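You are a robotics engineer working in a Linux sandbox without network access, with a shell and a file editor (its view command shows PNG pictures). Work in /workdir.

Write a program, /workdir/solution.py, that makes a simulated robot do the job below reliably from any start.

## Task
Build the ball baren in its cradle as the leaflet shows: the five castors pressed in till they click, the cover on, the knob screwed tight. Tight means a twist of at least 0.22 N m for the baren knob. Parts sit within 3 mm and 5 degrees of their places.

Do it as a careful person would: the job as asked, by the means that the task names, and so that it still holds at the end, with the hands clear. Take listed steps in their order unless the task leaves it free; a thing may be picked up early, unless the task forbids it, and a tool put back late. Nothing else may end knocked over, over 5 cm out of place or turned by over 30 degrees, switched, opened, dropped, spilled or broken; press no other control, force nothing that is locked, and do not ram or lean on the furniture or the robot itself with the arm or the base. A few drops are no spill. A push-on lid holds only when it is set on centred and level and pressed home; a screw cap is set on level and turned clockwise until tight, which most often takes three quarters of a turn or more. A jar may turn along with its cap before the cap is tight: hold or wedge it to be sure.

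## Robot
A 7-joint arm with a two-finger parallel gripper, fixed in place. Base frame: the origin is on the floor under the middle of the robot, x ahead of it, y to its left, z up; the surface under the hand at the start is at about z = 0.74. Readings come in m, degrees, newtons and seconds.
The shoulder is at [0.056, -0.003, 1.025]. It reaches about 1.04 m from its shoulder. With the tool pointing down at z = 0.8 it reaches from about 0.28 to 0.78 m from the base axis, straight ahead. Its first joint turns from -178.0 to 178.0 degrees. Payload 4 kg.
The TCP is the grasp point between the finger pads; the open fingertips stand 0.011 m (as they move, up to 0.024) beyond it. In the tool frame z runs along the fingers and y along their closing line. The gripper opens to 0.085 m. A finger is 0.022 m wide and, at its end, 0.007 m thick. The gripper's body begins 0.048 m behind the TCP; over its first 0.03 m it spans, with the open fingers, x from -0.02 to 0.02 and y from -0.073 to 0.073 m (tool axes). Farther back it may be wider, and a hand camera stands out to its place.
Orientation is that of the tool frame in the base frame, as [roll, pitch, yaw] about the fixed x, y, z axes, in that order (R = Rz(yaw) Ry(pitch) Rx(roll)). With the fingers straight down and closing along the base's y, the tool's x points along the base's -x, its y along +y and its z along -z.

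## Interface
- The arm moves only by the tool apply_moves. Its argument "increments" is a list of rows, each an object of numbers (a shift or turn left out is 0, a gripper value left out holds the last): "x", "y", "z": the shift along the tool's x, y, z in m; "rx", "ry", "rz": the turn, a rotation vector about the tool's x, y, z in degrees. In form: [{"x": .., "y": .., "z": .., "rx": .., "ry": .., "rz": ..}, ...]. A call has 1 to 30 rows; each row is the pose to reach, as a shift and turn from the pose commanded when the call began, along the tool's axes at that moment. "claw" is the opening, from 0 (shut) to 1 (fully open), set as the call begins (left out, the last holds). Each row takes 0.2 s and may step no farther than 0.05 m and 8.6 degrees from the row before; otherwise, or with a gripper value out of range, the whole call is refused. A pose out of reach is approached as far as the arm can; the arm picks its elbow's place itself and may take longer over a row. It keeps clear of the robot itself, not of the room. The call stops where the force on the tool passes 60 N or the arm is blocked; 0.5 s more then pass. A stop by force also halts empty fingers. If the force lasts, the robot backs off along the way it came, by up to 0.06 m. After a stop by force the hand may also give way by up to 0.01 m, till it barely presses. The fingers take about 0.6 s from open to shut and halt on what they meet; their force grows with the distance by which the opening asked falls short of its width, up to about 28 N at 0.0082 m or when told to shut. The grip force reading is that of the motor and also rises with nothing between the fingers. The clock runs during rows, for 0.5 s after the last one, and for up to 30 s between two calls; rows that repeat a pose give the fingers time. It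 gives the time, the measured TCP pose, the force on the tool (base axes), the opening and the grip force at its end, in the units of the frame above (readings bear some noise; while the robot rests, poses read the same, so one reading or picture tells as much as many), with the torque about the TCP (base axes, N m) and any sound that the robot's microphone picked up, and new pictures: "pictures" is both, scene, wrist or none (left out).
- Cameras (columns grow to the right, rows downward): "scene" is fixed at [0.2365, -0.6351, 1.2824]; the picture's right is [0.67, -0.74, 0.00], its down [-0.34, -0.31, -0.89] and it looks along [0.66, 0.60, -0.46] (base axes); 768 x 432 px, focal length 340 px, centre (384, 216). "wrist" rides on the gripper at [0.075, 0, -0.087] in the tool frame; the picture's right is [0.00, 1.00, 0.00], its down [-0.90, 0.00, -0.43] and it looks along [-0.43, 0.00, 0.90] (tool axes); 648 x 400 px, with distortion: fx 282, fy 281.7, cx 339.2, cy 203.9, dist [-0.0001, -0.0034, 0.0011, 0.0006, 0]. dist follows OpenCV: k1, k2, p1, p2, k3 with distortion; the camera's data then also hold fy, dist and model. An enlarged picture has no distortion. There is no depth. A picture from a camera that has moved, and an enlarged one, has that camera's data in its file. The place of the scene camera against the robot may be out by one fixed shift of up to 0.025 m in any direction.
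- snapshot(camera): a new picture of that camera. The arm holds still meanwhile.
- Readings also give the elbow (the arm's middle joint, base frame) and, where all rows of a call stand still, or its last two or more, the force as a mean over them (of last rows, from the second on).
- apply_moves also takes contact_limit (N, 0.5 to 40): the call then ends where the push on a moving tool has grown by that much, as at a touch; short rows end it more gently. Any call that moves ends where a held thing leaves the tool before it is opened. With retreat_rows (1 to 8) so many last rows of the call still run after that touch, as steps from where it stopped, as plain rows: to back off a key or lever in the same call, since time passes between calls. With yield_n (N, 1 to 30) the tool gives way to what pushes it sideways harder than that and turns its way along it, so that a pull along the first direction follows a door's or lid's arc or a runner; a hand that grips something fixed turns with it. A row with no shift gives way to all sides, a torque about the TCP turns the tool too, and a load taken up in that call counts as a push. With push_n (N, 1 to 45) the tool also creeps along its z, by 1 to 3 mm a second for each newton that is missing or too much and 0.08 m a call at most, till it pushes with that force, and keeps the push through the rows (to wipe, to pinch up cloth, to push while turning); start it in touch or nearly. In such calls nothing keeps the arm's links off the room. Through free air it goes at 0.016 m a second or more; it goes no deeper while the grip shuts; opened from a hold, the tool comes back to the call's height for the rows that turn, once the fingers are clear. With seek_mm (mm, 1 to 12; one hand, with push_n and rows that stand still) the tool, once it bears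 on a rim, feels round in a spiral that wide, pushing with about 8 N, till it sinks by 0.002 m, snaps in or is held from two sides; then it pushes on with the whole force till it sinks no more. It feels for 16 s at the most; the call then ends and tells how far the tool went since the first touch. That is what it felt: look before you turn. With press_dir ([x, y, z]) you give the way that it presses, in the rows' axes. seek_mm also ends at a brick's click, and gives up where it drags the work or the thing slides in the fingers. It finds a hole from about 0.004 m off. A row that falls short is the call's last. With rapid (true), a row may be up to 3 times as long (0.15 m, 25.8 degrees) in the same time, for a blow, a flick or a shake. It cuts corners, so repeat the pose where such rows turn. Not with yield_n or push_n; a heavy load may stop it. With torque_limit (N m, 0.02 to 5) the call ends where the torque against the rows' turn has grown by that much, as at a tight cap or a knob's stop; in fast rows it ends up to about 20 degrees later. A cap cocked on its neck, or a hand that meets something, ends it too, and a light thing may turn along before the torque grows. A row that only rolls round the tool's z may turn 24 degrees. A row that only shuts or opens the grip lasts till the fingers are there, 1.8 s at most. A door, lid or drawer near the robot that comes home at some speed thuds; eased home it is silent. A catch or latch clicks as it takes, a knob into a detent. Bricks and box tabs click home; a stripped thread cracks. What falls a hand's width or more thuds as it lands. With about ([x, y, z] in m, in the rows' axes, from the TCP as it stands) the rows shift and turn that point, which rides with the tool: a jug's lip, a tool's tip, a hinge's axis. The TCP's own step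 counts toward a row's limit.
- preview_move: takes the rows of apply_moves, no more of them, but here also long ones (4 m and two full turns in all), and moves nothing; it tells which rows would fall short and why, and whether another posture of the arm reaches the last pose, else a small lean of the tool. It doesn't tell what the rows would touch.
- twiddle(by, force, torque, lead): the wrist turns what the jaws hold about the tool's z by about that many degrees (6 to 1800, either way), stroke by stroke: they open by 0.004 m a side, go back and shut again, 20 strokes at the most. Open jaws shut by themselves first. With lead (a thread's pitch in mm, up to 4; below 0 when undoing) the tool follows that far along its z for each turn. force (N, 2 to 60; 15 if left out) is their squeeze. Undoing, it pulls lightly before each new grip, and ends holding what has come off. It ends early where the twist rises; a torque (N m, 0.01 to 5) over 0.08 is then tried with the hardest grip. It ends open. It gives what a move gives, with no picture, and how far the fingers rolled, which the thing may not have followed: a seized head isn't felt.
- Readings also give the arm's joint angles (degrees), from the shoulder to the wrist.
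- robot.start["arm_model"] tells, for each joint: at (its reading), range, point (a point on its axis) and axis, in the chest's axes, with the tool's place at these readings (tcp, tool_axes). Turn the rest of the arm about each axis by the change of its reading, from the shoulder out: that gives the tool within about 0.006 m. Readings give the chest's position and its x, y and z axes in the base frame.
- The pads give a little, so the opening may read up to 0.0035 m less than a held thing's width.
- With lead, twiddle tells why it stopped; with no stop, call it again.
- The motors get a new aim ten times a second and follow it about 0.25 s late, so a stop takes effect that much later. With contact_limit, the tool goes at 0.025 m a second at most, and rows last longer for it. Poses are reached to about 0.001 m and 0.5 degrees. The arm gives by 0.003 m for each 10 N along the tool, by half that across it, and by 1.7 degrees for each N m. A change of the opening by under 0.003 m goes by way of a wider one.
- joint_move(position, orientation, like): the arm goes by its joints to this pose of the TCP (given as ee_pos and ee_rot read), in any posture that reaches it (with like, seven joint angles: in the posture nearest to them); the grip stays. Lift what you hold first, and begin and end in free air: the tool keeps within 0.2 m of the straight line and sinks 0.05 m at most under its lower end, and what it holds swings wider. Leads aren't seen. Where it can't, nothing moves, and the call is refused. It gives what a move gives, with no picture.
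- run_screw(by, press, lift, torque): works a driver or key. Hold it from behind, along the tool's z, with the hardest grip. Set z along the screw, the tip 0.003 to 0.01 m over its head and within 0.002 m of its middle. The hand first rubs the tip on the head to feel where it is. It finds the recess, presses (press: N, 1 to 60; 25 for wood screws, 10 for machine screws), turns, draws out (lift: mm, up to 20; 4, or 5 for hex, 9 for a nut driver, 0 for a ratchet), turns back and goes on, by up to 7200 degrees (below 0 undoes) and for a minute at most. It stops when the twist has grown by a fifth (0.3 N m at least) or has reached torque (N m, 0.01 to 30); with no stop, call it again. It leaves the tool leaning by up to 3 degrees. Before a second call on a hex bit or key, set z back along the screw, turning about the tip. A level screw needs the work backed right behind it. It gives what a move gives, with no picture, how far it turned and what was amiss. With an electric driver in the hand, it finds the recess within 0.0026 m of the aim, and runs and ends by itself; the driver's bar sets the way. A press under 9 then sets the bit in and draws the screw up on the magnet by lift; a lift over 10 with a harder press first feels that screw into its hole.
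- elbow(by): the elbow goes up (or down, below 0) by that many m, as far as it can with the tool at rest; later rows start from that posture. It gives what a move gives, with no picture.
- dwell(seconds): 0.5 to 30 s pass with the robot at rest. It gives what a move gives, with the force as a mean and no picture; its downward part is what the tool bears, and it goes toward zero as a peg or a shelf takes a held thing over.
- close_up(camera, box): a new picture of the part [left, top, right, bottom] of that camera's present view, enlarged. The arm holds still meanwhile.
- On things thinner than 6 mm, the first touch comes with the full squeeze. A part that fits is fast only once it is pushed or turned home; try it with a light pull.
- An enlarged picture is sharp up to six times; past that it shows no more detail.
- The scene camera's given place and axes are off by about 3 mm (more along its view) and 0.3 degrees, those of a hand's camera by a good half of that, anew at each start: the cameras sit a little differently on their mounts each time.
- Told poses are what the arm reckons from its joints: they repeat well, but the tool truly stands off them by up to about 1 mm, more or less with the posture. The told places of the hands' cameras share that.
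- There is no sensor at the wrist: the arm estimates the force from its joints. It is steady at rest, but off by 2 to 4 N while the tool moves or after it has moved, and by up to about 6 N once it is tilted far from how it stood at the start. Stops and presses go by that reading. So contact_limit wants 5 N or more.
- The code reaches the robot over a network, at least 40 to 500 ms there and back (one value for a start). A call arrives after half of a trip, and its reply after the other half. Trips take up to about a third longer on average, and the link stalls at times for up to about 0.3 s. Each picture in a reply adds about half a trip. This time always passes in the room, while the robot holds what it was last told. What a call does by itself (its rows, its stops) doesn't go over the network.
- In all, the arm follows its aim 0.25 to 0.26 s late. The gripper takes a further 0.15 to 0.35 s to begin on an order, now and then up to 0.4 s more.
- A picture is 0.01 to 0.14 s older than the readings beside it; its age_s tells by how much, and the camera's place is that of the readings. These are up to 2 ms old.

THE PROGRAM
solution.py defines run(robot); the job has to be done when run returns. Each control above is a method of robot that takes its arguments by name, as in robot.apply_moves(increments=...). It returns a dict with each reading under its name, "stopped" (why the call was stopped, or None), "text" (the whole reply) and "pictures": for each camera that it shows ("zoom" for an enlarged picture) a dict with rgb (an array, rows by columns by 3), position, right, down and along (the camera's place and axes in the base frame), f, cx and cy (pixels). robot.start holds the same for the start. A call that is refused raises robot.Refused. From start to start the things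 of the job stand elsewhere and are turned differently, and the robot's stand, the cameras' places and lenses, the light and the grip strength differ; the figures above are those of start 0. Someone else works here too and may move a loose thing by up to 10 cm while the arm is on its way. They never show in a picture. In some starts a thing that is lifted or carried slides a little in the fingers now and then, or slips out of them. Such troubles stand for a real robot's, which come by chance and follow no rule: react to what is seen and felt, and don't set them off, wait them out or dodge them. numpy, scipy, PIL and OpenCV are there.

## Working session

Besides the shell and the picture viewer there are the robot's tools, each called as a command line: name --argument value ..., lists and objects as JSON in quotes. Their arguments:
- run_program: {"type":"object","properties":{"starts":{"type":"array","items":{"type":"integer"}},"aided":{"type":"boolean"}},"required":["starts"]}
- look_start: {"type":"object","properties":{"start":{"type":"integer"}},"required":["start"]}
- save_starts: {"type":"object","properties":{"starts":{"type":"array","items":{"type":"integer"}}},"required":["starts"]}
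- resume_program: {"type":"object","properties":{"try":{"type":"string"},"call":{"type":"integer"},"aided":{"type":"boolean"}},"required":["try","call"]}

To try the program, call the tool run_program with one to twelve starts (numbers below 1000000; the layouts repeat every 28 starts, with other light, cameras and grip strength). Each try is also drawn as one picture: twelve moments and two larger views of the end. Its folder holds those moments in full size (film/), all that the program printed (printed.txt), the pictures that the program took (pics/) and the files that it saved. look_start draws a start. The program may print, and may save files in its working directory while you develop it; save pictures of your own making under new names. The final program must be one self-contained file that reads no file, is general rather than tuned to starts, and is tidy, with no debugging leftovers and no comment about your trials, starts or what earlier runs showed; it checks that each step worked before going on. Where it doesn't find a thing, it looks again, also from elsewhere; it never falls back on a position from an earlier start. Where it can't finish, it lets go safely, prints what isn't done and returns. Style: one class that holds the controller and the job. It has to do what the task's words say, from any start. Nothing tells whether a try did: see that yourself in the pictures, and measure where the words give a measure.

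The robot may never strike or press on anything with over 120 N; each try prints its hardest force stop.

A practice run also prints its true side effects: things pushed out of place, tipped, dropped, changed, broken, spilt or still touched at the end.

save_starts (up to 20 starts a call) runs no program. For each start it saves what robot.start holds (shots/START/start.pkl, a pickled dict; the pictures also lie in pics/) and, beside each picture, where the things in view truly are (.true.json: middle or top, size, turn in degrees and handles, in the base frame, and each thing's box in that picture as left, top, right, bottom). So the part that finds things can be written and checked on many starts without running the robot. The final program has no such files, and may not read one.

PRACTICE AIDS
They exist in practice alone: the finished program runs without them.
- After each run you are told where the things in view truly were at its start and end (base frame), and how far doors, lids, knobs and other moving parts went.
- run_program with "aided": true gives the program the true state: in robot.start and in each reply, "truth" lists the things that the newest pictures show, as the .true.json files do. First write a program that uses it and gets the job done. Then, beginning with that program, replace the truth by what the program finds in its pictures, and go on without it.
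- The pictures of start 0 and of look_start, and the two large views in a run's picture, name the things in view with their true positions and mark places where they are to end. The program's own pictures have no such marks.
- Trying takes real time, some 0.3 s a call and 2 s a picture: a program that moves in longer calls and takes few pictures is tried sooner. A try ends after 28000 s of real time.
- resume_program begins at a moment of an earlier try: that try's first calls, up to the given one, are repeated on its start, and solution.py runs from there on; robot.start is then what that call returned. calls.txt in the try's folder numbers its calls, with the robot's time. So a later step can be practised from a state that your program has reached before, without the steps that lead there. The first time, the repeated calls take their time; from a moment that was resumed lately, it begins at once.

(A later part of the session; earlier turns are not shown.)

```bash
cd /workdir && cat > mont.py <<'EOF'
import sys,cv2,numpy as np
def mont(files,out,cols=2,scale=1.0):
    ims=[cv2.imread(f) for f in files]
    h=max(i.shape[0] for i in ims);w=max(i.shape[1] for i in ims)
    rows=(len(ims)+cols-1)//cols
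    M=np.zeros((rows*h,cols*w,3),np.uint8)
    for k,(i,f) in enumerate(zip(ims,files)):
        i=i.copy()
        cv2.putText(i,f[-40:],(4,14),0,0.45,(0,255,255),1)
        M[k//cols*h:k//cols*h+i.shape[0],k%cols*w:k%cols*w+i.shape[1]]=i
    if scale!=1: M=cv2.resize(M,None,fx=scale,fy=scale,interpolation=cv2.INTER_AREA)
    cv2.imwrite(out,M)
if __name__=='__main__':
    mont(sys.argv[4:],sys.argv[1],int(sys.argv[2]),float(sys.argv[3]))
EOF
mkdir -p v
python3 mont.py v/a.png 3 0.85 $(for i in 1 2 3 4 5 6 7 8 9; do echo shots/$i/pics/000_scene.png; done)
python3 mont.py v/b.png 3 1 $(for i in 1 2 3 4 5 6 7 8 9; do echo shots/$i/pics/000_wrist.png; done)
python3 -c "
import pickle,json
for i in range(28):
    d=pickle.load(open(f'shots/{i}/start.pkl','rb'))
    print(i,d['ee_pos'],d['ee_rot'],d['chest position'],d['pictures']['scene']['position'],d['pictures']['scene']['f'],d['pictures']['wrist']['f'],d['pictures']['wrist']['rgb'].shape,d['joint angles'])
    seen=set()
    for c in ('scene','wrist'):
      for t in json.load(open(f'shots/{i}/pics/000_{c}.true.json'))['things']:
        k=(t['name'],tuple(t.get('centre',[])))
        if k in seen: continue
        seen.add(k)
        print('    ',t['name'],t.get('centre'),t.get('size'),t.get('tilt'),t.get('foot_top_z'))
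"
```

```text
0 [0.3128, -0.3372, 1.0747] [-179.9, 0.0, -180.0] [0.0, -0.0, 1.0249] [ 0.2365 -0.6351  1.2824] 340.3 282.0 (400, 648, 3) [-53.2, 15.2, 0.2, 83.4, 0.0, 81.4, -126.7]
     baren cover [0.617, -0.32, 0.751] [0.108, 0.108, 0.022] 0 [0.74, 0.762]
     ball castor [0.689, 0.045, 0.754] [0.024, 0.024, 0.027] 0 [0.74, 0.767]
     ball castor [0.637, 0.197, 0.754] [0.024, 0.024, 0.027] 0 [0.74, 0.767]
     ball castor [0.408, -0.079, 0.754] [0.024, 0.024, 0.027] 0 [0.74, 0.767]
     ball castor [0.709, -0.101, 0.754] [0.024, 0.024, 0.027] 0 [0.74, 0.767]
     ball castor [0.457, -0.096, 0.754] [0.024, 0.024, 0.027] 0 [0.74, 0.767]
     baren knob [0.515, -0.207, 0.756] [0.046, 0.046, 0.033] 0 [0.74, 0.773]
     orange t-shirt [0.425, -0.556, 0.772] None None None
1 [0.226, 0.4004, 1.074] [-179.9, 0.0, -180.0] [-0.0001, -0.0001, 1.0248] [ 0.4017 -0.631   1.4376] 312.6 282.0 (400, 648, 3) [66.0, 17.0, -1.8, 81.0, 0.5, 82.1, 112.2]
     baren cover [0.587, 0.299, 0.751] [0.108, 0.108, 0.022] 0 [0.74, 0.762]
     ball castor [0.165, 0.513, 0.754] [0.024, 0.024, 0.027] 0 [0.74, 0.767]
     ball castor [0.153, 0.612, 0.754] [0.024, 0.024, 0.027] 0 [0.74, 0.767]
     ball castor [0.321, 0.357, 0.754] [0.024, 0.024, 0.027] 0 [0.74, 0.767]
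     ball castor [0.251, 0.357, 0.754] [0.024, 0.024, 0.027] 0 [0.74, 0.767]
     ball castor [0.248, 0.444, 0.754] [0.024, 0.024, 0.027] 0 [0.74, 0.767]
     baren knob [0.445, 0.276, 0.756] [0.046, 0.046, 0.033] 0 [0.74, 0.773]
     baren sole [0.46, 0.46, 0.784] [0.123, 0.117, 0.059] 0 [0.754, 0.813]
2 [0.3267, -0.3234, 1.0442] [-179.9, 0.1, 179.9] [0.0002, -0.0001, 1.0248] [0.3913 0.4817 1.2792] 300.8 282.0 (400, 648, 3) [-49.8, 15.6, 1.1, 88.4, -0.3, 75.8, -129.1]
     baren cover [0.53, -0.385, 0.751] [0.108, 0.108, 0.022] 0 [0.74, 0.762]
     ball castor [0.405, 0.055, 0.754] [0.024, 0.024, 0.027] 0 [0.74, 0.767]
     ball castor [0.442, 0.115, 0.754] [0.024, 0.024, 0.027] 0 [0.74, 0.767]
     ball castor [0.466, -0.106, 0.754] [0.024, 0.024, 0.027] 0 [0.74, 0.767]
     ball castor [0.693, -0.115, 0.754] [0.024, 0.024, 0.027] 0 [0.74, 0.767]
     ball castor [0.404, -0.138, 0.754] [0.024, 0.024, 0.027] 0 [0.74, 0.767]
     baren knob [0.686, -0.351, 0.756] [0.046, 0.046, 0.033] 0 [0.74, 0.773]
     baren sole [0.6, -0.2, 0.784] [0.123, 0.117, 0.059] 0 [0.754, 0.813]
     orange t-shirt [0.425, -0.656, 0.772] None None None
3 [0.2789, -0.3295, 1.0925] [180.0, 0.0, -180.0] [-0.0001, -0.0, 1.0249] [ 0.3911 -0.4943  1.4311] 293.6 282.0 (400, 648, 3) [-55.5, 11.4, 1.4, 85.0, -0.3, 83.6, -123.1]
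     baren cover [0.445, -0.17, 0.751] [0.108, 0.108, 0.022] 0 [0.74, 0.762]
     ball castor [0.463, 0.236, 0.754] [0.024, 0.024, 0.027] 0 [0.74, 0.767]
     ball castor [0.716, 0.132, 0.754] [0.024, 0.024, 0.027] 0 [0.74, 0.767]
     ball castor [0.595, 0.193, 0.751] [0.024, 0.024, 0.027] 74 [0.731, 0.77]
     ball castor [0.712, -0.028, 0.754] [0.024, 0.024, 0.027] 0 [0.74, 0.767]
     ball castor [0.659, 0.018, 0.752] [0.024, 0.024, 0.027] 90 [0.735, 0.768]
     baren knob [0.461, -0.359, 0.756] [0.046, 0.046, 0.033] 0 [0.74, 0.773]
     orange t-shirt [0.425, -0.556, 0.772] None None None
4 [0.2005, 0.4139, 1.0226] [180.0, 0.0, -180.0] [0.0001, -0.0001, 1.0248] [ 0.3884 -0.484   1.2785] 307.3 282.0 (400, 648, 3) [70.0, 18.9, -1.5, 87.9, 0.5, 73.2, 108.4]
     baren cover [0.554, 0.358, 0.751] [0.108, 0.108, 0.022] 0 [0.74, 0.762]
     ball castor [0.288, 0.386, 0.754] [0.024, 0.024, 0.027] 0 [0.74, 0.767]
     ball castor [0.433, 0.596, 0.754] [0.024, 0.024, 0.027] 0 [0.74, 0.767]
     ball castor [0.261, 0.456, 0.754] [0.024, 0.024, 0.027] 0 [0.74, 0.767]
     ball castor [0.209, 0.701, 0.754] [0.024, 0.024, 0.027] 0 [0.74, 0.767]
     ball castor [0.362, 0.713, 0.754] [0.024, 0.024, 0.027] 0 [0.74, 0.767]
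     baren knob [0.372, 0.339, 0.756] [0.046, 0.046, 0.033] 0 [0.74, 0.773]
     baren sole [0.46, 0.46, 0.784] [0.123, 0.117, 0.059] 0 [0.754, 0.813]
     diamond pattern ring [0.138, 0.711, 0.748] [0.048, 0.048, 0.016] 0 [0.74, 0.756]
     ribbed ring [0.194, 0.767, 0.748] [0.048, 0.048, 0.016] 0 [0.74, 0.756]
5 [0.1943, 0.4161, 0.9925] [-180.0, 0.0, -180.0] [-0.0001, -0.0001, 1.0248] [ 0.4145 -0.6308  1.4468] 300.6 282.0 (400, 648, 3) [71.8, 20.2, -0.2, 91.7, 0.1, 68.0, 108.0]
     baren cover [0.671, 0.247, 0.751] [0.108, 0.108, 0.022] 0 [0.74, 0.762]
     ball castor [0.267, 0.537, 0.754] [0.024, 0.024, 0.027] 0 [0.74, 0.767]
     ball castor [0.638, 0.483, 0.754] [0.024, 0.024, 0.027] 0 [0.74, 0.767]
     ball castor [0.538, 0.472, 0.754] [0.024, 0.024, 0.027] 0 [0.74, 0.767]
     ball castor [0.436, 0.552, 0.754] [0.024, 0.024, 0.027] 0 [0.74, 0.767]
     ball castor [0.636, 0.421, 0.754] [0.024, 0.024, 0.027] 0 [0.74, 0.767]
     baren knob [0.444, 0.261, 0.756] [0.046, 0.046, 0.033] 0 [0.74, 0.773]
     diamond pattern ring [0.244, 0.605, 0.748] [0.048, 0.048, 0.016] 0 [0.74, 0.756]
     striped ring [0.184, 0.665, 0.748] [0.048, 0.048, 0.016] 0 [0.74, 0.756]
     ribbed ring [0.301, 0.661, 0.748] [0.048, 0.048, 0.016] 0 [0.74, 0.756]
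     end disc [0.24, 0.721, 0.745] [0.04, 0.04, 0.01] 0 [0.74, 0.75]
     roller handle [0.318, 0.735, 0.77] [0.024, 0.028, 0.06] 0 [0.74, 0.8]
     roller arbor [0.149, 0.785, 0.847] [0.04, 0.04, 0.202] 0 [0.746, 0.948]
     baren sole [0.566, 0.353, 0.784] [0.123, 0.117, 0.059] 0 [0.754, 0.813]
6 [0.1897, 0.419, 1.0324] [-180.0, 0.0, -180.0] [0.0001, 0.0001, 1.0247] [ 0.4009 -0.4801  1.2788] 302.4 282.0 (400, 648, 3) [72.2, 18.7, -0.5, 86.3, 0.2, 74.9, 107.2]
     baren cover [0.633, 0.26, 0.751] [0.108, 0.108, 0.022] 0 [0.74, 0.762]
     ball castor [0.247, 0.48, 0.754] [0.024, 0.024, 0.027] 0 [0.74, 0.767]
     ball castor [0.511, 0.508, 0.754] [0.024, 0.024, 0.027] 0 [0.74, 0.767]
     ball castor [0.562, 0.544, 0.754] [0.024, 0.024, 0.027] 0 [0.74, 0.767]
     ball castor [0.194, 0.452, 0.754] [0.024, 0.024, 0.027] 0 [0.74, 0.767]
     ball castor [0.487, 0.605, 0.754] [0.024, 0.024, 0.027] 0 [0.74, 0.767]
     baren knob [0.563, 0.035, 0.756] [0.046, 0.046, 0.033] 0 [0.74, 0.773]
     diamond pattern ring [0.209, 0.64, 0.748] [0.048, 0.048, 0.016] 0 [0.74, 0.756]
     striped ring [0.148, 0.7, 0.748] [0.048, 0.048, 0.016] 0 [0.74, 0.756]
     ribbed ring [0.265, 0.696, 0.748] [0.048, 0.048, 0.016] 0 [0.74, 0.756]
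     baren sole [0.53, 0.389, 0.784] [0.123, 0.117, 0.059] 0 [0.754, 0.813]
     end disc [0.205, 0.757, 0.745] [0.04, 0.04, 0.01] 0 [0.74, 0.75]
     roller handle [0.283, 0.771, 0.77] [0.024, 0.028, 0.06] 0 [0.74, 0.8]
7 [0.4582, -0.0881, 1.0714] [180.0, 0.0, -180.0] [-0.0, -0.0, 1.0249] [0.3915 0.6325 1.2781] 307.7 282.0 (400, 648, 3) [9.8, 14.0, 29.5, 87.0, -6.9, 80.8, -159.9]
     baren cover [0.418, -0.304, 0.751] [0.108, 0.108, 0.022] 0 [0.74, 0.762]
     ball castor [0.612, 0.003, 0.754] [0.024, 0.024, 0.027] 0 [0.74, 0.767]
     ball castor [0.355, -0.01, 0.754] [0.024, 0.024, 0.027] 0 [0.74, 0.767]
     ball castor [0.664, 0.108, 0.754] [0.024, 0.024, 0.027] 0 [0.74, 0.767]
     ball castor [0.359, -0.117, 0.754] [0.024, 0.024, 0.027] 0 [0.74, 0.767]
     ball castor [0.422, -0.13, 0.754] [0.024, 0.024, 0.027] 0 [0.74, 0.767]
     baren knob [0.377, -0.417, 0.756] [0.046, 0.046, 0.033] 0 [0.74, 0.773]
     baren sole [0.55, -0.15, 0.784] [0.123, 0.117, 0.059] 0 [0.754, 0.813]
8 [0.4881, -0.2388, 1.0235] [-180.0, 0.0, -180.0] [0.0, 0.0002, 1.0248] [ 0.0703 -0.6437  1.2807] 343.7 282.0 (400, 648, 3) [-6.4, 28.3, 37.7, 78.1, -17.2, 79.2, -136.0]
     baren cover [0.49, -0.3, 0.751] [0.108, 0.108, 0.022] 0 [0.74, 0.762]
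     ball castor [0.777, -0.092, 0.754] [0.024, 0.024, 0.027] 0 [0.74, 0.767]
     ball castor [0.44, 0.202, 0.754] [0.024, 0.024, 0.027] 0 [0.74, 0.767]
     ball castor [0.593, -0.052, 0.754] [0.024, 0.024, 0.027] 0 [0.74, 0.767]
     ball castor [0.728, -0.057, 0.754] [0.024, 0.024, 0.027] 0 [0.74, 0.767]
     ball castor [0.473, -0.005, 0.754] [0.024, 0.024, 0.027] 0 [0.74, 0.767]
     baren knob [0.773, -0.18, 0.756] [0.046, 0.046, 0.033] 0 [0.74, 0.773]
     baren sole [0.6, -0.15, 0.784] [0.123, 0.117, 0.059] 0 [0.754, 0.813]
     orange t-shirt [0.425, -0.606, 0.772] None None None
9 [0.3834, 0.2749, 1.0896] [179.9, -0.1, 179.9] [0.0001, 0.0001, 1.0247] [0.0502 0.6308 1.4378] 347.0 282.0 (400, 648, 3) [39.8, 15.4, -0.5, 80.3, 0.0, 84.3, 139.6]
     baren cover [0.364, -0.18, 0.751] [0.108, 0.108, 0.022] 0 [0.74, 0.762]
     ball castor [0.51, 0.271, 0.754] [0.024, 0.024, 0.027] 0 [0.74, 0.767]
     ball castor [0.632, 0.109, 0.754] [0.024, 0.024, 0.027] 0 [0.74, 0.767]
     ball castor [0.711, 0.203, 0.754] [0.024, 0.024, 0.027] 0 [0.74, 0.767]
     ball castor [0.365, 0.115, 0.754] [0.024, 0.024, 0.027] 0 [0.74, 0.767]
     ball castor [0.631, 0.197, 0.754] [0.024, 0.024, 0.027] 0 [0.74, 0.767]
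     baren knob [0.513, -0.172, 0.756] [0.046, 0.046, 0.033] 0 [0.74, 0.773]
     diamond pattern ring [0.5, 0.355, 0.748] [0.048, 0.048, 0.016] 0 [0.74, 0.756]
     striped ring [0.5, 0.44, 0.748] [0.048, 0.048, 0.016] 0 [0.74, 0.756]
     ribbed ring [0.58, 0.355, 0.748] [0.048, 0.048, 0.016] 0 [0.74, 0.756]
     roller arbor [0.56, 0.55, 0.847] [0.04, 0.04, 0.202] 0 [0.746, 0.948]
     end disc [0.58, 0.44, 0.745] [0.04, 0.04, 0.01] 0 [0.74, 0.75]
     roller handle [0.645, 0.395, 0.77] [0.024, 0.028, 0.06] 0 [0.74, 0.8]
10 [0.5279, -0.1279, 0.996] [180.0, 0.0, -180.0] [0.0001, -0.0001, 1.025] [0.394  0.6305 1.2794] 350.9 282.0 (400, 648, 3) [11.1, 30.0, 43.1, 82.8, -20.7, 75.4, -146.5]
     baren cover [0.583, -0.344, 0.751] [0.108, 0.108, 0.022] 0 [0.74, 0.762]
     ball castor [0.63, -0.059, 0.754] [0.024, 0.024, 0.027] 0 [0.74, 0.767]
     ball castor [0.445, -0.023, 0.754] [0.024, 0.024, 0.027] 0 [0.74, 0.767]
     ball castor [0.625, 0.139, 0.752] [0.024, 0.024, 0.027] 90 [0.738, 0.766]
     ball castor [0.649, 0.149, 0.754] [0.024, 0.024, 0.027] 0 [0.74, 0.767]
     ball castor [0.492, -0.137, 0.752] [0.024, 0.024, 0.027] 90 [0.738, 0.766]
     baren knob [0.393, -0.221, 0.756] [0.046, 0.046, 0.033] 0 [0.74, 0.773]
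     baren sole [0.6, -0.15, 0.784] [0.123, 0.117, 0.059] 0 [0.754, 0.813]
     baren leaflet [0.821, -0.035, 0.873] [0.42, 0.193, 0.265] 0 [0.74, 1.005]
11 [0.3517, 0.3577, 1.0148] [-180.0, 0.0, 180.0] [-0.0, 0.0, 1.0248] [ 0.0582 -0.4838  1.4365] 352.4 282.0 (400, 648, 3) [46.0, 22.7, -6.9, 84.0, 2.8, 73.5, 126.9]
     baren cover [0.751, 0.23, 0.751] [0.108, 0.108, 0.022] 0 [0.74, 0.762]
     ball castor [0.399, 0.541, 0.754] [0.024, 0.024, 0.027] 0 [0.74, 0.767]
     ball castor [0.305, 0.355, 0.754] [0.024, 0.024, 0.027] 0 [0.74, 0.767]
     ball castor [0.463, 0.314, 0.754] [0.024, 0.024, 0.027] 0 [0.74, 0.767]
     ball castor [0.42, 0.268, 0.754] [0.024, 0.024, 0.027] 0 [0.74, 0.767]
     ball castor [0.556, 0.48, 0.754] [0.024, 0.024, 0.027] 0 [0.74, 0.767]
     baren knob [0.578, 0.1, 0.756] [0.046, 0.046, 0.033] 0 [0.74, 0.773]
     diamond pattern ring [0.279, 0.569, 0.748] [0.048, 0.048, 0.016] 0 [0.74, 0.756]
     baren sole [0.601, 0.318, 0.784] [0.123, 0.117, 0.059] 0 [0.754, 0.813]
     ribbed ring [0.336, 0.626, 0.748] [0.048, 0.048, 0.016] 0 [0.74, 0.756]
     striped ring [0.219, 0.629, 0.748] [0.048, 0.048, 0.016] 0 [0.74, 0.756]
     roller handle [0.354, 0.7, 0.77] [0.024, 0.028, 0.06] 0 [0.74, 0.8]
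     end disc [0.276, 0.686, 0.745] [0.04, 0.04, 0.01] 0 [0.74, 0.75]
     baren leaflet [0.714, 0.541, 0.873] [0.42, 0.193, 0.265] 0 [0.74, 1.005]
12 [0.1076, 0.4466, 0.9912] [-179.9, 0.0, -180.0] [-0.0001, 0.0001, 1.0246] [0.3897 0.6409 1.273 ] 247.8 282.0 (400, 648, 3) [80.9, 22.0, -4.1, 89.4, 1.7, 68.7, 94.7]
     baren cover [0.711, 0.266, 0.751] [0.108, 0.108, 0.022] 0 [0.74, 0.762]
     ball castor [0.509, 0.589, 0.754] [0.024, 0.024, 0.027] 0 [0.74, 0.767]
     ball castor [0.276, 0.416, 0.754] [0.024, 0.024, 0.027] 0 [0.74, 0.767]
     ball castor [0.432, 0.315, 0.754] [0.024, 0.024, 0.027] 0 [0.74, 0.767]
     ball castor [0.528, 0.508, 0.752] [0.024, 0.024, 0.027] 90 [0.735, 0.768]
     ball castor [0.231, 0.484, 0.754] [0.024, 0.024, 0.027] 0 [0.74, 0.767]
     baren knob [0.526, 0.201, 0.756] [0.046, 0.046, 0.033] 0 [0.74, 0.773]
     diamond pattern ring [0.244, 0.675, 0.748] [0.048, 0.048, 0.016] 0 [0.74, 0.756]
     striped ring [0.184, 0.735, 0.748] [0.048, 0.048, 0.016] 0 [0.74, 0.756]
     ribbed ring [0.301, 0.732, 0.748] [0.048, 0.048, 0.016] 0 [0.74, 0.756]
     end disc [0.24, 0.792, 0.745] [0.04, 0.04, 0.01] 0 [0.74, 0.75]
     roller arbor [0.149, 0.856, 0.847] [0.04, 0.04, 0.202] 0 [0.746, 0.948]
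13 [0.5179, 0.1628, 0.996] [-179.9, 0.0, -179.9] [-0.0001, -0.0001, 1.0247] [ 0.2352 -0.4879  1.2781] 320.2 282.0 (400, 648, 3) [-8.0, 34.1, -47.5, 80.2, 25.2, 76.6, 139.7]
     baren cover [0.675, 0.313, 0.751] [0.108, 0.108, 0.022] 0 [0.74, 0.762]
     ball castor [0.388, 0.625, 0.754] [0.024, 0.024, 0.027] 0 [0.74, 0.767]
     ball castor [0.457, 0.625, 0.754] [0.024, 0.024, 0.027] 0 [0.74, 0.767]
     ball castor [0.412, 0.307, 0.754] [0.024, 0.024, 0.027] 0 [0.74, 0.767]
     ball castor [0.339, 0.46, 0.754] [0.024, 0.024, 0.027] 0 [0.74, 0.767]
     ball castor [0.2, 0.468, 0.754] [0.024, 0.024, 0.027] 0 [0.74, 0.767]
     baren knob [0.604, 0.198, 0.756] [0.046, 0.046, 0.033] 0 [0.74, 0.773]
     baren sole [0.53, 0.389, 0.784] [0.123, 0.117, 0.059] 0 [0.754, 0.813]
     orange t-shirt [0.729, -0.058, 0.772] None None None
     folded teal t-shirt [0.884, 0.142, 0.771] [0.189, 0.229, 0.021] 0 [0.761, 0.782]
     folded teal t-shirt [0.888, 0.152, 0.75] [0.189, 0.229, 0.021] 0 [0.738, 0.762]
14 [0.4337, -0.329, 1.0772] [180.0, 0.0, -179.9] [0.0001, -0.0001, 1.0249] [0.0474 0.6262 1.2869] 245.7 282.0 (400, 648, 3) [-30.1, 26.2, 19.8, 67.7, -8.6, 87.5, -131.6]
     baren cover [0.576, -0.377, 0.751] [0.108, 0.108, 0.022] 0 [0.74, 0.762]
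     ball castor [0.441, -0.148, 0.754] [0.024, 0.024, 0.027] 0 [0.74, 0.767]
     ball castor [0.371, -0.089, 0.754] [0.024, 0.024, 0.027] 0 [0.74, 0.767]
     ball castor [0.588, 0.146, 0.752] [0.024, 0.024, 0.027] 90 [0.737, 0.767]
     ball castor [0.635, 0.189, 0.754] [0.024, 0.024, 0.027] 0 [0.74, 0.767]
     ball castor [0.447, 0.103, 0.754] [0.024, 0.024, 0.027] 0 [0.74, 0.767]
     baren knob [0.381, -0.368, 0.756] [0.046, 0.046, 0.033] 0 [0.74, 0.773]
     baren sole [0.6, -0.15, 0.784] [0.123, 0.117, 0.059] 0 [0.754, 0.813]
     orange t-shirt [0.425, -0.606, 0.772] None None None
15 [0.4971, 0.1353, 1.0505] [-180.0, 0.0, 180.0] [-0.0, 0.0002, 1.0248] [0.0617 0.6339 1.2787] 305.8 282.0 (400, 648, 3) [-11.7, 27.2, -46.5, 78.9, 19.6, 82.1, 145.7]
     baren cover [0.708, 0.099, 0.751] [0.108, 0.108, 0.022] 0 [0.74, 0.762]
     ball castor [0.382, 0.374, 0.754] [0.024, 0.024, 0.027] 0 [0.74, 0.767]
     ball castor [0.662, 0.466, 0.754] [0.024, 0.024, 0.027] 0 [0.74, 0.767]
     ball castor [0.466, 0.212, 0.754] [0.024, 0.024, 0.027] 0 [0.74, 0.767]
     ball castor [0.413, 0.337, 0.754] [0.024, 0.024, 0.027] 0 [0.74, 0.767]
     ball castor [0.497, 0.549, 0.754] [0.024, 0.024, 0.027] 0 [0.74, 0.767]
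     baren knob [0.563, 0.125, 0.756] [0.046, 0.046, 0.033] 0 [0.74, 0.773]
     baren sole [0.601, 0.318, 0.784] [0.123, 0.117, 0.059] 0 [0.754, 0.813]
16 [0.3544, 0.2925, 1.0884] [180.0, -0.1, -180.0] [-0.0, 0.0001, 1.025] [0.0668 0.6448 1.276 ] 296.9 282.0 (400, 648, 3) [42.7, 14.2, -2.4, 82.2, 0.5, 83.6, 134.9]
     baren cover [0.599, 0.371, 0.751] [0.108, 0.108, 0.022] 0 [0.74, 0.762]
     ball castor [0.475, 0.723, 0.754] [0.024, 0.024, 0.027] 0 [0.74, 0.767]
     ball castor [0.426, 0.567, 0.754] [0.024, 0.024, 0.027] 0 [0.74, 0.767]
     ball castor [0.331, 0.469, 0.754] [0.024, 0.024, 0.027] 0 [0.74, 0.767]
     ball castor [0.409, 0.411, 0.754] [0.024, 0.024, 0.027] 0 [0.74, 0.767]
     ball castor [0.257, 0.73, 0.754] [0.024, 0.024, 0.027] 0 [0.74, 0.767]
     baren knob [0.541, 0.183, 0.756] [0.046, 0.046, 0.033] 0 [0.74, 0.773]
     baren sole [0.495, 0.495, 0.784] [0.123, 0.117, 0.059] 0 [0.754, 0.813]
17 [0.4158, 0.1962, 1.0825] [-180.0, 0.0, -180.0] [0.0, 0.0001, 1.0246] [0.0679 0.4956 1.2769] 270.3 282.0 (400, 648, 3) [4.3, 15.8, -32.8, 83.9, 8.5, 82.8, 142.8]
     baren cover [0.574, 0.259, 0.751] [0.108, 0.108, 0.022] 0 [0.74, 0.762]
     ball castor [0.573, 0.493, 0.754] [0.024, 0.024, 0.027] 0 [0.74, 0.767]
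     ball castor [0.289, 0.299, 0.754] [0.024, 0.024, 0.027] 0 [0.74, 0.767]
     ball castor [0.351, 0.69, 0.754] [0.024, 0.024, 0.027] 0 [0.74, 0.767]
     ball castor [0.406, 0.462, 0.751] [0.024, 0.024, 0.027] 74 [0.733, 0.768]
     ball castor [0.239, 0.515, 0.754] [0.024, 0.024, 0.027] 0 [0.74, 0.767]
     baren knob [0.402, 0.314, 0.756] [0.046, 0.046, 0.033] 0 [0.74, 0.773]
     baren sole [0.495, 0.424, 0.784] [0.123, 0.117, 0.059] 0 [0.754, 0.813]
18 [0.4589, 0.0305, 1.0462] [180.0, 0.0, 180.0] [0.0001, 0.0001, 1.025] [0.0672 0.4982 1.4359] 287.4 282.0 (400, 648, 3) [-39.1, 24.2, -63.3, 90.0, 21.9, 79.4, 153.7]
     baren cover [0.445, 0.239, 0.751] [0.108, 0.108, 0.022] 0 [0.74, 0.762]
     ball castor [0.481, 0.57, 0.754] [0.024, 0.024, 0.027] 0 [0.74, 0.767]
     ball castor [0.277, 0.388, 0.754] [0.024, 0.024, 0.027] 0 [0.74, 0.767]
     ball castor [0.284, 0.317, 0.754] [0.024, 0.024, 0.027] 0 [0.74, 0.767]
     ball castor [0.194, 0.345, 0.754] [0.024, 0.024, 0.027] 0 [0.74, 0.767]
     ball castor [0.357, 0.357, 0.754] [0.024, 0.024, 0.027] 0 [0.74, 0.767]
     baren knob [0.646, 0.204, 0.756] [0.046, 0.046, 0.033] 0 [0.74, 0.773]
     orange t-shirt [0.729, -0.058, 0.772] None None None
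19 [0.4684, 0.0717, 1.0583] [-180.0, 0.0, 180.0] [0.0001, -0.0, 1.025] [0.0711 0.495  1.2815] 267.6 282.0 (400, 648, 3) [-29.9, 24.6, -59.7, 85.6, 21.2, 81.9, 149.5]
     baren cover [0.627, -0.374, 0.751] [0.108, 0.108, 0.022] 0 [0.74, 0.762]
     ball castor [0.344, -0.049, 0.754] [0.024, 0.024, 0.027] 0 [0.74, 0.767]
     ball castor [0.696, -0.142, 0.754] [0.024, 0.024, 0.027] 0 [0.74, 0.767]
     ball castor [0.637, -0.003, 0.754] [0.024, 0.024, 0.027] 0 [0.74, 0.767]
     ball castor [0.359, -0.149, 0.754] [0.024, 0.024, 0.027] 0 [0.74, 0.767]
     ball castor [0.554, -0.109, 0.754] [0.024, 0.024, 0.027] 0 [0.74, 0.767]
     baren knob [0.431, -0.456, 0.756] [0.046, 0.046, 0.033] 0 [0.74, 0.773]
     diamond pattern ring [0.5, 0.205, 0.748] [0.048, 0.048, 0.016] 0 [0.74, 0.756]
     ribbed ring [0.58, 0.205, 0.748] [0.048, 0.048, 0.016] 0 [0.74, 0.756]
     striped ring [0.5, 0.29, 0.748] [0.048, 0.048, 0.016] 0 [0.74, 0.756]
     roller handle [0.645, 0.245, 0.77] [0.024, 0.028, 0.06] 0 [0.74, 0.8]
     end disc [0.58, 0.29, 0.745] [0.04, 0.04, 0.01] 0 [0.74, 0.75]
     baren sole [0.55, -0.2, 0.784] [0.123, 0.117, 0.059] 0 [0.754, 0.813]
     roller arbor [0.56, 0.4, 0.847] [0.04, 0.04, 0.202] 0 [0.746, 0.948]
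20 [0.4569, 0.053, 1.0561] [-179.9, 0.1, 180.0] [0.0002, -0.0002, 1.0245] [ 0.2074 -0.6339  1.4395] 256.1 282.0 (400, 648, 3) [-35.9, 23.8, -63.7, 88.5, 21.6, 81.1, 150.8]
     baren cover [0.383, 0.259, 0.751] [0.108, 0.108, 0.022] 0 [0.74, 0.762]
     ball castor [0.467, 0.594, 0.754] [0.024, 0.024, 0.027] 0 [0.74, 0.767]
     ball castor [0.225, 0.563, 0.752] [0.024, 0.024, 0.027] 90 [0.735, 0.768]
     ball castor [0.401, 0.678, 0.754] [0.024, 0.024, 0.027] 0 [0.74, 0.767]
     ball castor [0.262, 0.404, 0.754] [0.024, 0.024, 0.027] 0 [0.74, 0.767]
     ball castor [0.552, 0.53, 0.754] [0.024, 0.024, 0.027] 0 [0.74, 0.767]
     baren knob [0.655, 0.243, 0.756] [0.046, 0.046, 0.033] 0 [0.74, 0.773]
     orange t-shirt [0.694, -0.022, 0.772] None None None
21 [0.4618, -0.1582, 1.0717] [180.0, 0.0, -179.9] [-0.0002, 0.0, 1.0248] [ 0.0648 -0.4955  1.4342] 332.7 282.0 (400, 648, 3) [2.9, 17.9, 34.6, 82.8, -10.2, 82.3, -148.2]
     baren cover [0.448, -0.257, 0.751] [0.108, 0.108, 0.022] 0 [0.74, 0.762]
     ball castor [0.696, 0.042, 0.754] [0.024, 0.024, 0.027] 0 [0.74, 0.767]
     ball castor [0.472, -0.144, 0.754] [0.024, 0.024, 0.027] 0 [0.74, 0.767]
     ball castor [0.436, 0.044, 0.754] [0.024, 0.024, 0.027] 0 [0.74, 0.767]
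     ball castor [0.456, 0.197, 0.754] [0.024, 0.024, 0.027] 0 [0.74, 0.767]
     ball castor [0.336, 0.025, 0.754] [0.024, 0.024, 0.027] 0 [0.74, 0.767]
     baren knob [0.352, -0.372, 0.756] [0.046, 0.046, 0.033] 0 [0.74, 0.773]
     baren sole [0.6, -0.15, 0.784] [0.123, 0.117, 0.059] 0 [0.754, 0.813]
22 [0.3324, 0.3177, 1.0899] [180.0, 0.0, 180.0] [0.0, -0.0001, 1.0249] [ 0.2252 -0.6283  1.2825] 321.2 282.0 (400, 648, 3) [47.3, 14.7, -2.5, 81.3, 0.7, 84.0, 130.1]
     baren cover [0.535, 0.18, 0.751] [0.108, 0.108, 0.022] 0 [0.74, 0.762]
     ball castor [0.364, 0.277, 0.754] [0.024, 0.024, 0.027] 0 [0.74, 0.767]
     ball castor [0.186, 0.543, 0.754] [0.024, 0.024, 0.027] 0 [0.74, 0.767]
     ball castor [0.555, 0.535, 0.754] [0.024, 0.024, 0.027] 0 [0.74, 0.767]
     ball castor [0.389, 0.388, 0.754] [0.024, 0.024, 0.027] 0 [0.74, 0.767]
     ball castor [0.307, 0.328, 0.754] [0.024, 0.024, 0.027] 0 [0.74, 0.767]
     baren knob [0.5, 0.052, 0.756] [0.046, 0.046, 0.033] 0 [0.74, 0.773]
     baren sole [0.53, 0.389, 0.784] [0.123, 0.117, 0.059] 0 [0.754, 0.813]
23 [0.38, 0.2638, 0.9998] [180.0, 0.0, 180.0] [0.0, -0.0002, 1.0249] [ 0.2233 -0.4805  1.2785] 355.3 282.0 (400, 648, 3) [28.3, 17.9, -14.7, 94.6, 4.8, 68.2, 135.9]
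     baren cover [0.665, -0.202, 0.751] [0.108, 0.108, 0.022] 0 [0.74, 0.762]
     ball castor [0.413, 0.098, 0.754] [0.024, 0.024, 0.027] 0 [0.74, 0.767]
     ball castor [0.43, 0.268, 0.754] [0.024, 0.024, 0.027] 0 [0.74, 0.767]
     ball castor [0.456, -0.021, 0.754] [0.024, 0.024, 0.027] 0 [0.74, 0.767]
     ball castor [0.657, 0.093, 0.752] [0.024, 0.024, 0.027] 90 [0.735, 0.768]
     ball castor [0.729, 0.118, 0.754] [0.024, 0.024, 0.027] 0 [0.74, 0.767]
     baren knob [0.526, -0.257, 0.756] [0.046, 0.046, 0.033] 0 [0.74, 0.773]
     diamond pattern ring [0.55, 0.355, 0.748] [0.048, 0.048, 0.016] 0 [0.74, 0.756]
     striped ring [0.55, 0.44, 0.748] [0.048, 0.048, 0.016] 0 [0.74, 0.756]
     ribbed ring [0.63, 0.355, 0.748] [0.048, 0.048, 0.016] 0 [0.74, 0.756]
     end disc [0.63, 0.44, 0.745] [0.04, 0.04, 0.01] 0 [0.74, 0.75]
     roller arbor [0.61, 0.55, 0.847] [0.04, 0.04, 0.202] 0 [0.746, 0.948]
     roller handle [0.695, 0.395, 0.77] [0.024, 0.028, 0.06] 0 [0.74, 0.8]
     baren sole [0.6, -0.05, 0.784] [0.123, 0.117, 0.059] 0 [0.754, 0.813]
24 [0.3069, -0.3428, 1.06] [180.0, 0.0, 180.0] [0.0001, 0.0001, 1.0247] [0.0692 0.494  1.439 ] 250.0 282.0 (400, 648, 3) [-53.8, 15.6, 0.9, 85.5, -0.2, 78.9, -125.3]
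     baren cover [0.639, -0.164, 0.751] [0.108, 0.108, 0.022] 0 [0.74, 0.762]
     ball castor [0.452, 0.14, 0.754] [0.024, 0.024, 0.027] 0 [0.74, 0.767]
     ball castor [0.684, 0.123, 0.754] [0.024, 0.024, 0.027] 0 [0.74, 0.767]
     ball castor [0.505, 0.288, 0.754] [0.024, 0.024, 0.027] 0 [0.74, 0.767]
     ball castor [0.728, 0.053, 0.754] [0.024, 0.024, 0.027] 0 [0.74, 0.767]
     ball castor [0.35, 0.116, 0.754] [0.024, 0.024, 0.027] 0 [0.74, 0.767]
     baren knob [0.508, -0.173, 0.756] [0.046, 0.046, 0.033] 0 [0.74, 0.773]
     orange t-shirt [0.425, -0.456, 0.772] None None None
25 [0.4598, -0.0031, 1.0302] [-180.0, 0.0, -179.9] [-0.0001, 0.0001, 1.0249] [ 0.2348 -0.6362  1.4392] 301.2 282.0 (400, 648, 3) [-44.9, 26.2, -65.9, 92.2, 24.4, 77.6, 156.0]
     baren cover [0.395, 0.251, 0.751] [0.108, 0.108, 0.022] 0 [0.74, 0.762]
     ball castor [0.308, 0.653, 0.752] [0.024, 0.024, 0.027] 90 [0.735, 0.768]
     ball castor [0.307, 0.339, 0.754] [0.024, 0.024, 0.027] 0 [0.74, 0.767]
     ball castor [0.511, 0.584, 0.754] [0.024, 0.024, 0.027] 0 [0.74, 0.767]
     ball castor [0.288, 0.417, 0.754] [0.024, 0.024, 0.027] 0 [0.74, 0.767]
     ball castor [0.352, 0.428, 0.754] [0.024, 0.024, 0.027] 0 [0.74, 0.767]
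     baren knob [0.546, 0.283, 0.756] [0.046, 0.046, 0.033] 0 [0.74, 0.773]
     orange t-shirt [0.694, -0.022, 0.772] None None None
26 [0.4554, -0.06, 1.0713] [-179.9, 0.1, -179.9] [0.0002, -0.0001, 1.025] [0.2387 0.6441 1.4384] 243.4 282.0 (400, 648, 3) [-140.0, -41.7, -80.4, 86.3, -41.7, 99.1, -125.2]
     baren cover [0.68, 0.155, 0.751] [0.108, 0.108, 0.022] 0 [0.74, 0.762]
     ball castor [0.504, 0.55, 0.754] [0.024, 0.024, 0.027] 0 [0.74, 0.767]
     ball castor [0.298, 0.325, 0.754] [0.024, 0.024, 0.027] 0 [0.74, 0.767]
     ball castor [0.483, 0.187, 0.754] [0.024, 0.024, 0.027] 0 [0.74, 0.767]
     ball castor [0.531, 0.499, 0.754] [0.024, 0.024, 0.027] 0 [0.74, 0.767]
     ball castor [0.543, 0.387, 0.754] [0.024, 0.024, 0.027] 0 [0.74, 0.767]
     baren knob [0.648, -0.053, 0.756] [0.046, 0.046, 0.033] 0 [0.74, 0.773]
27 [0.4795, 0.0577, 1.0974] [-180.0, 0.1, -180.0] [0.0, -0.0, 1.0249] [0.2403 0.4897 1.2835] 334.7 282.0 (400, 648, 3) [-35.6, 32.6, -77.6, 77.7, 31.8, 93.7, 142.6]
     baren cover [0.454, -0.197, 0.751] [0.108, 0.108, 0.022] 0 [0.74, 0.762]
     ball castor [0.669, 0.06, 0.754] [0.024, 0.024, 0.027] 0 [0.74, 0.767]
     ball castor [0.482, 0.049, 0.754] [0.024, 0.024, 0.027] 0 [0.74, 0.767]
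     ball castor [0.597, 0.195, 0.754] [0.024, 0.024, 0.027] 0 [0.74, 0.767]
     ball castor [0.48, -0.014, 0.754] [0.024, 0.024, 0.027] 0 [0.74, 0.767]
     ball castor [0.678, -0.038, 0.754] [0.024, 0.024, 0.027] 0 [0.74, 0.767]
     baren knob [0.615, -0.396, 0.756] [0.046, 0.046, 0.033] 0 [0.74, 0.773]
     diamond pattern ring [0.55, 0.255, 0.748] [0.048, 0.048, 0.016] 0 [0.74, 0.756]
     baren sole [0.6, -0.15, 0.784] [0.123, 0.117, 0.059] 0 [0.754, 0.813]
     ribbed ring [0.63, 0.255, 0.748] [0.048, 0.048, 0.016] 0 [0.74, 0.756]
```

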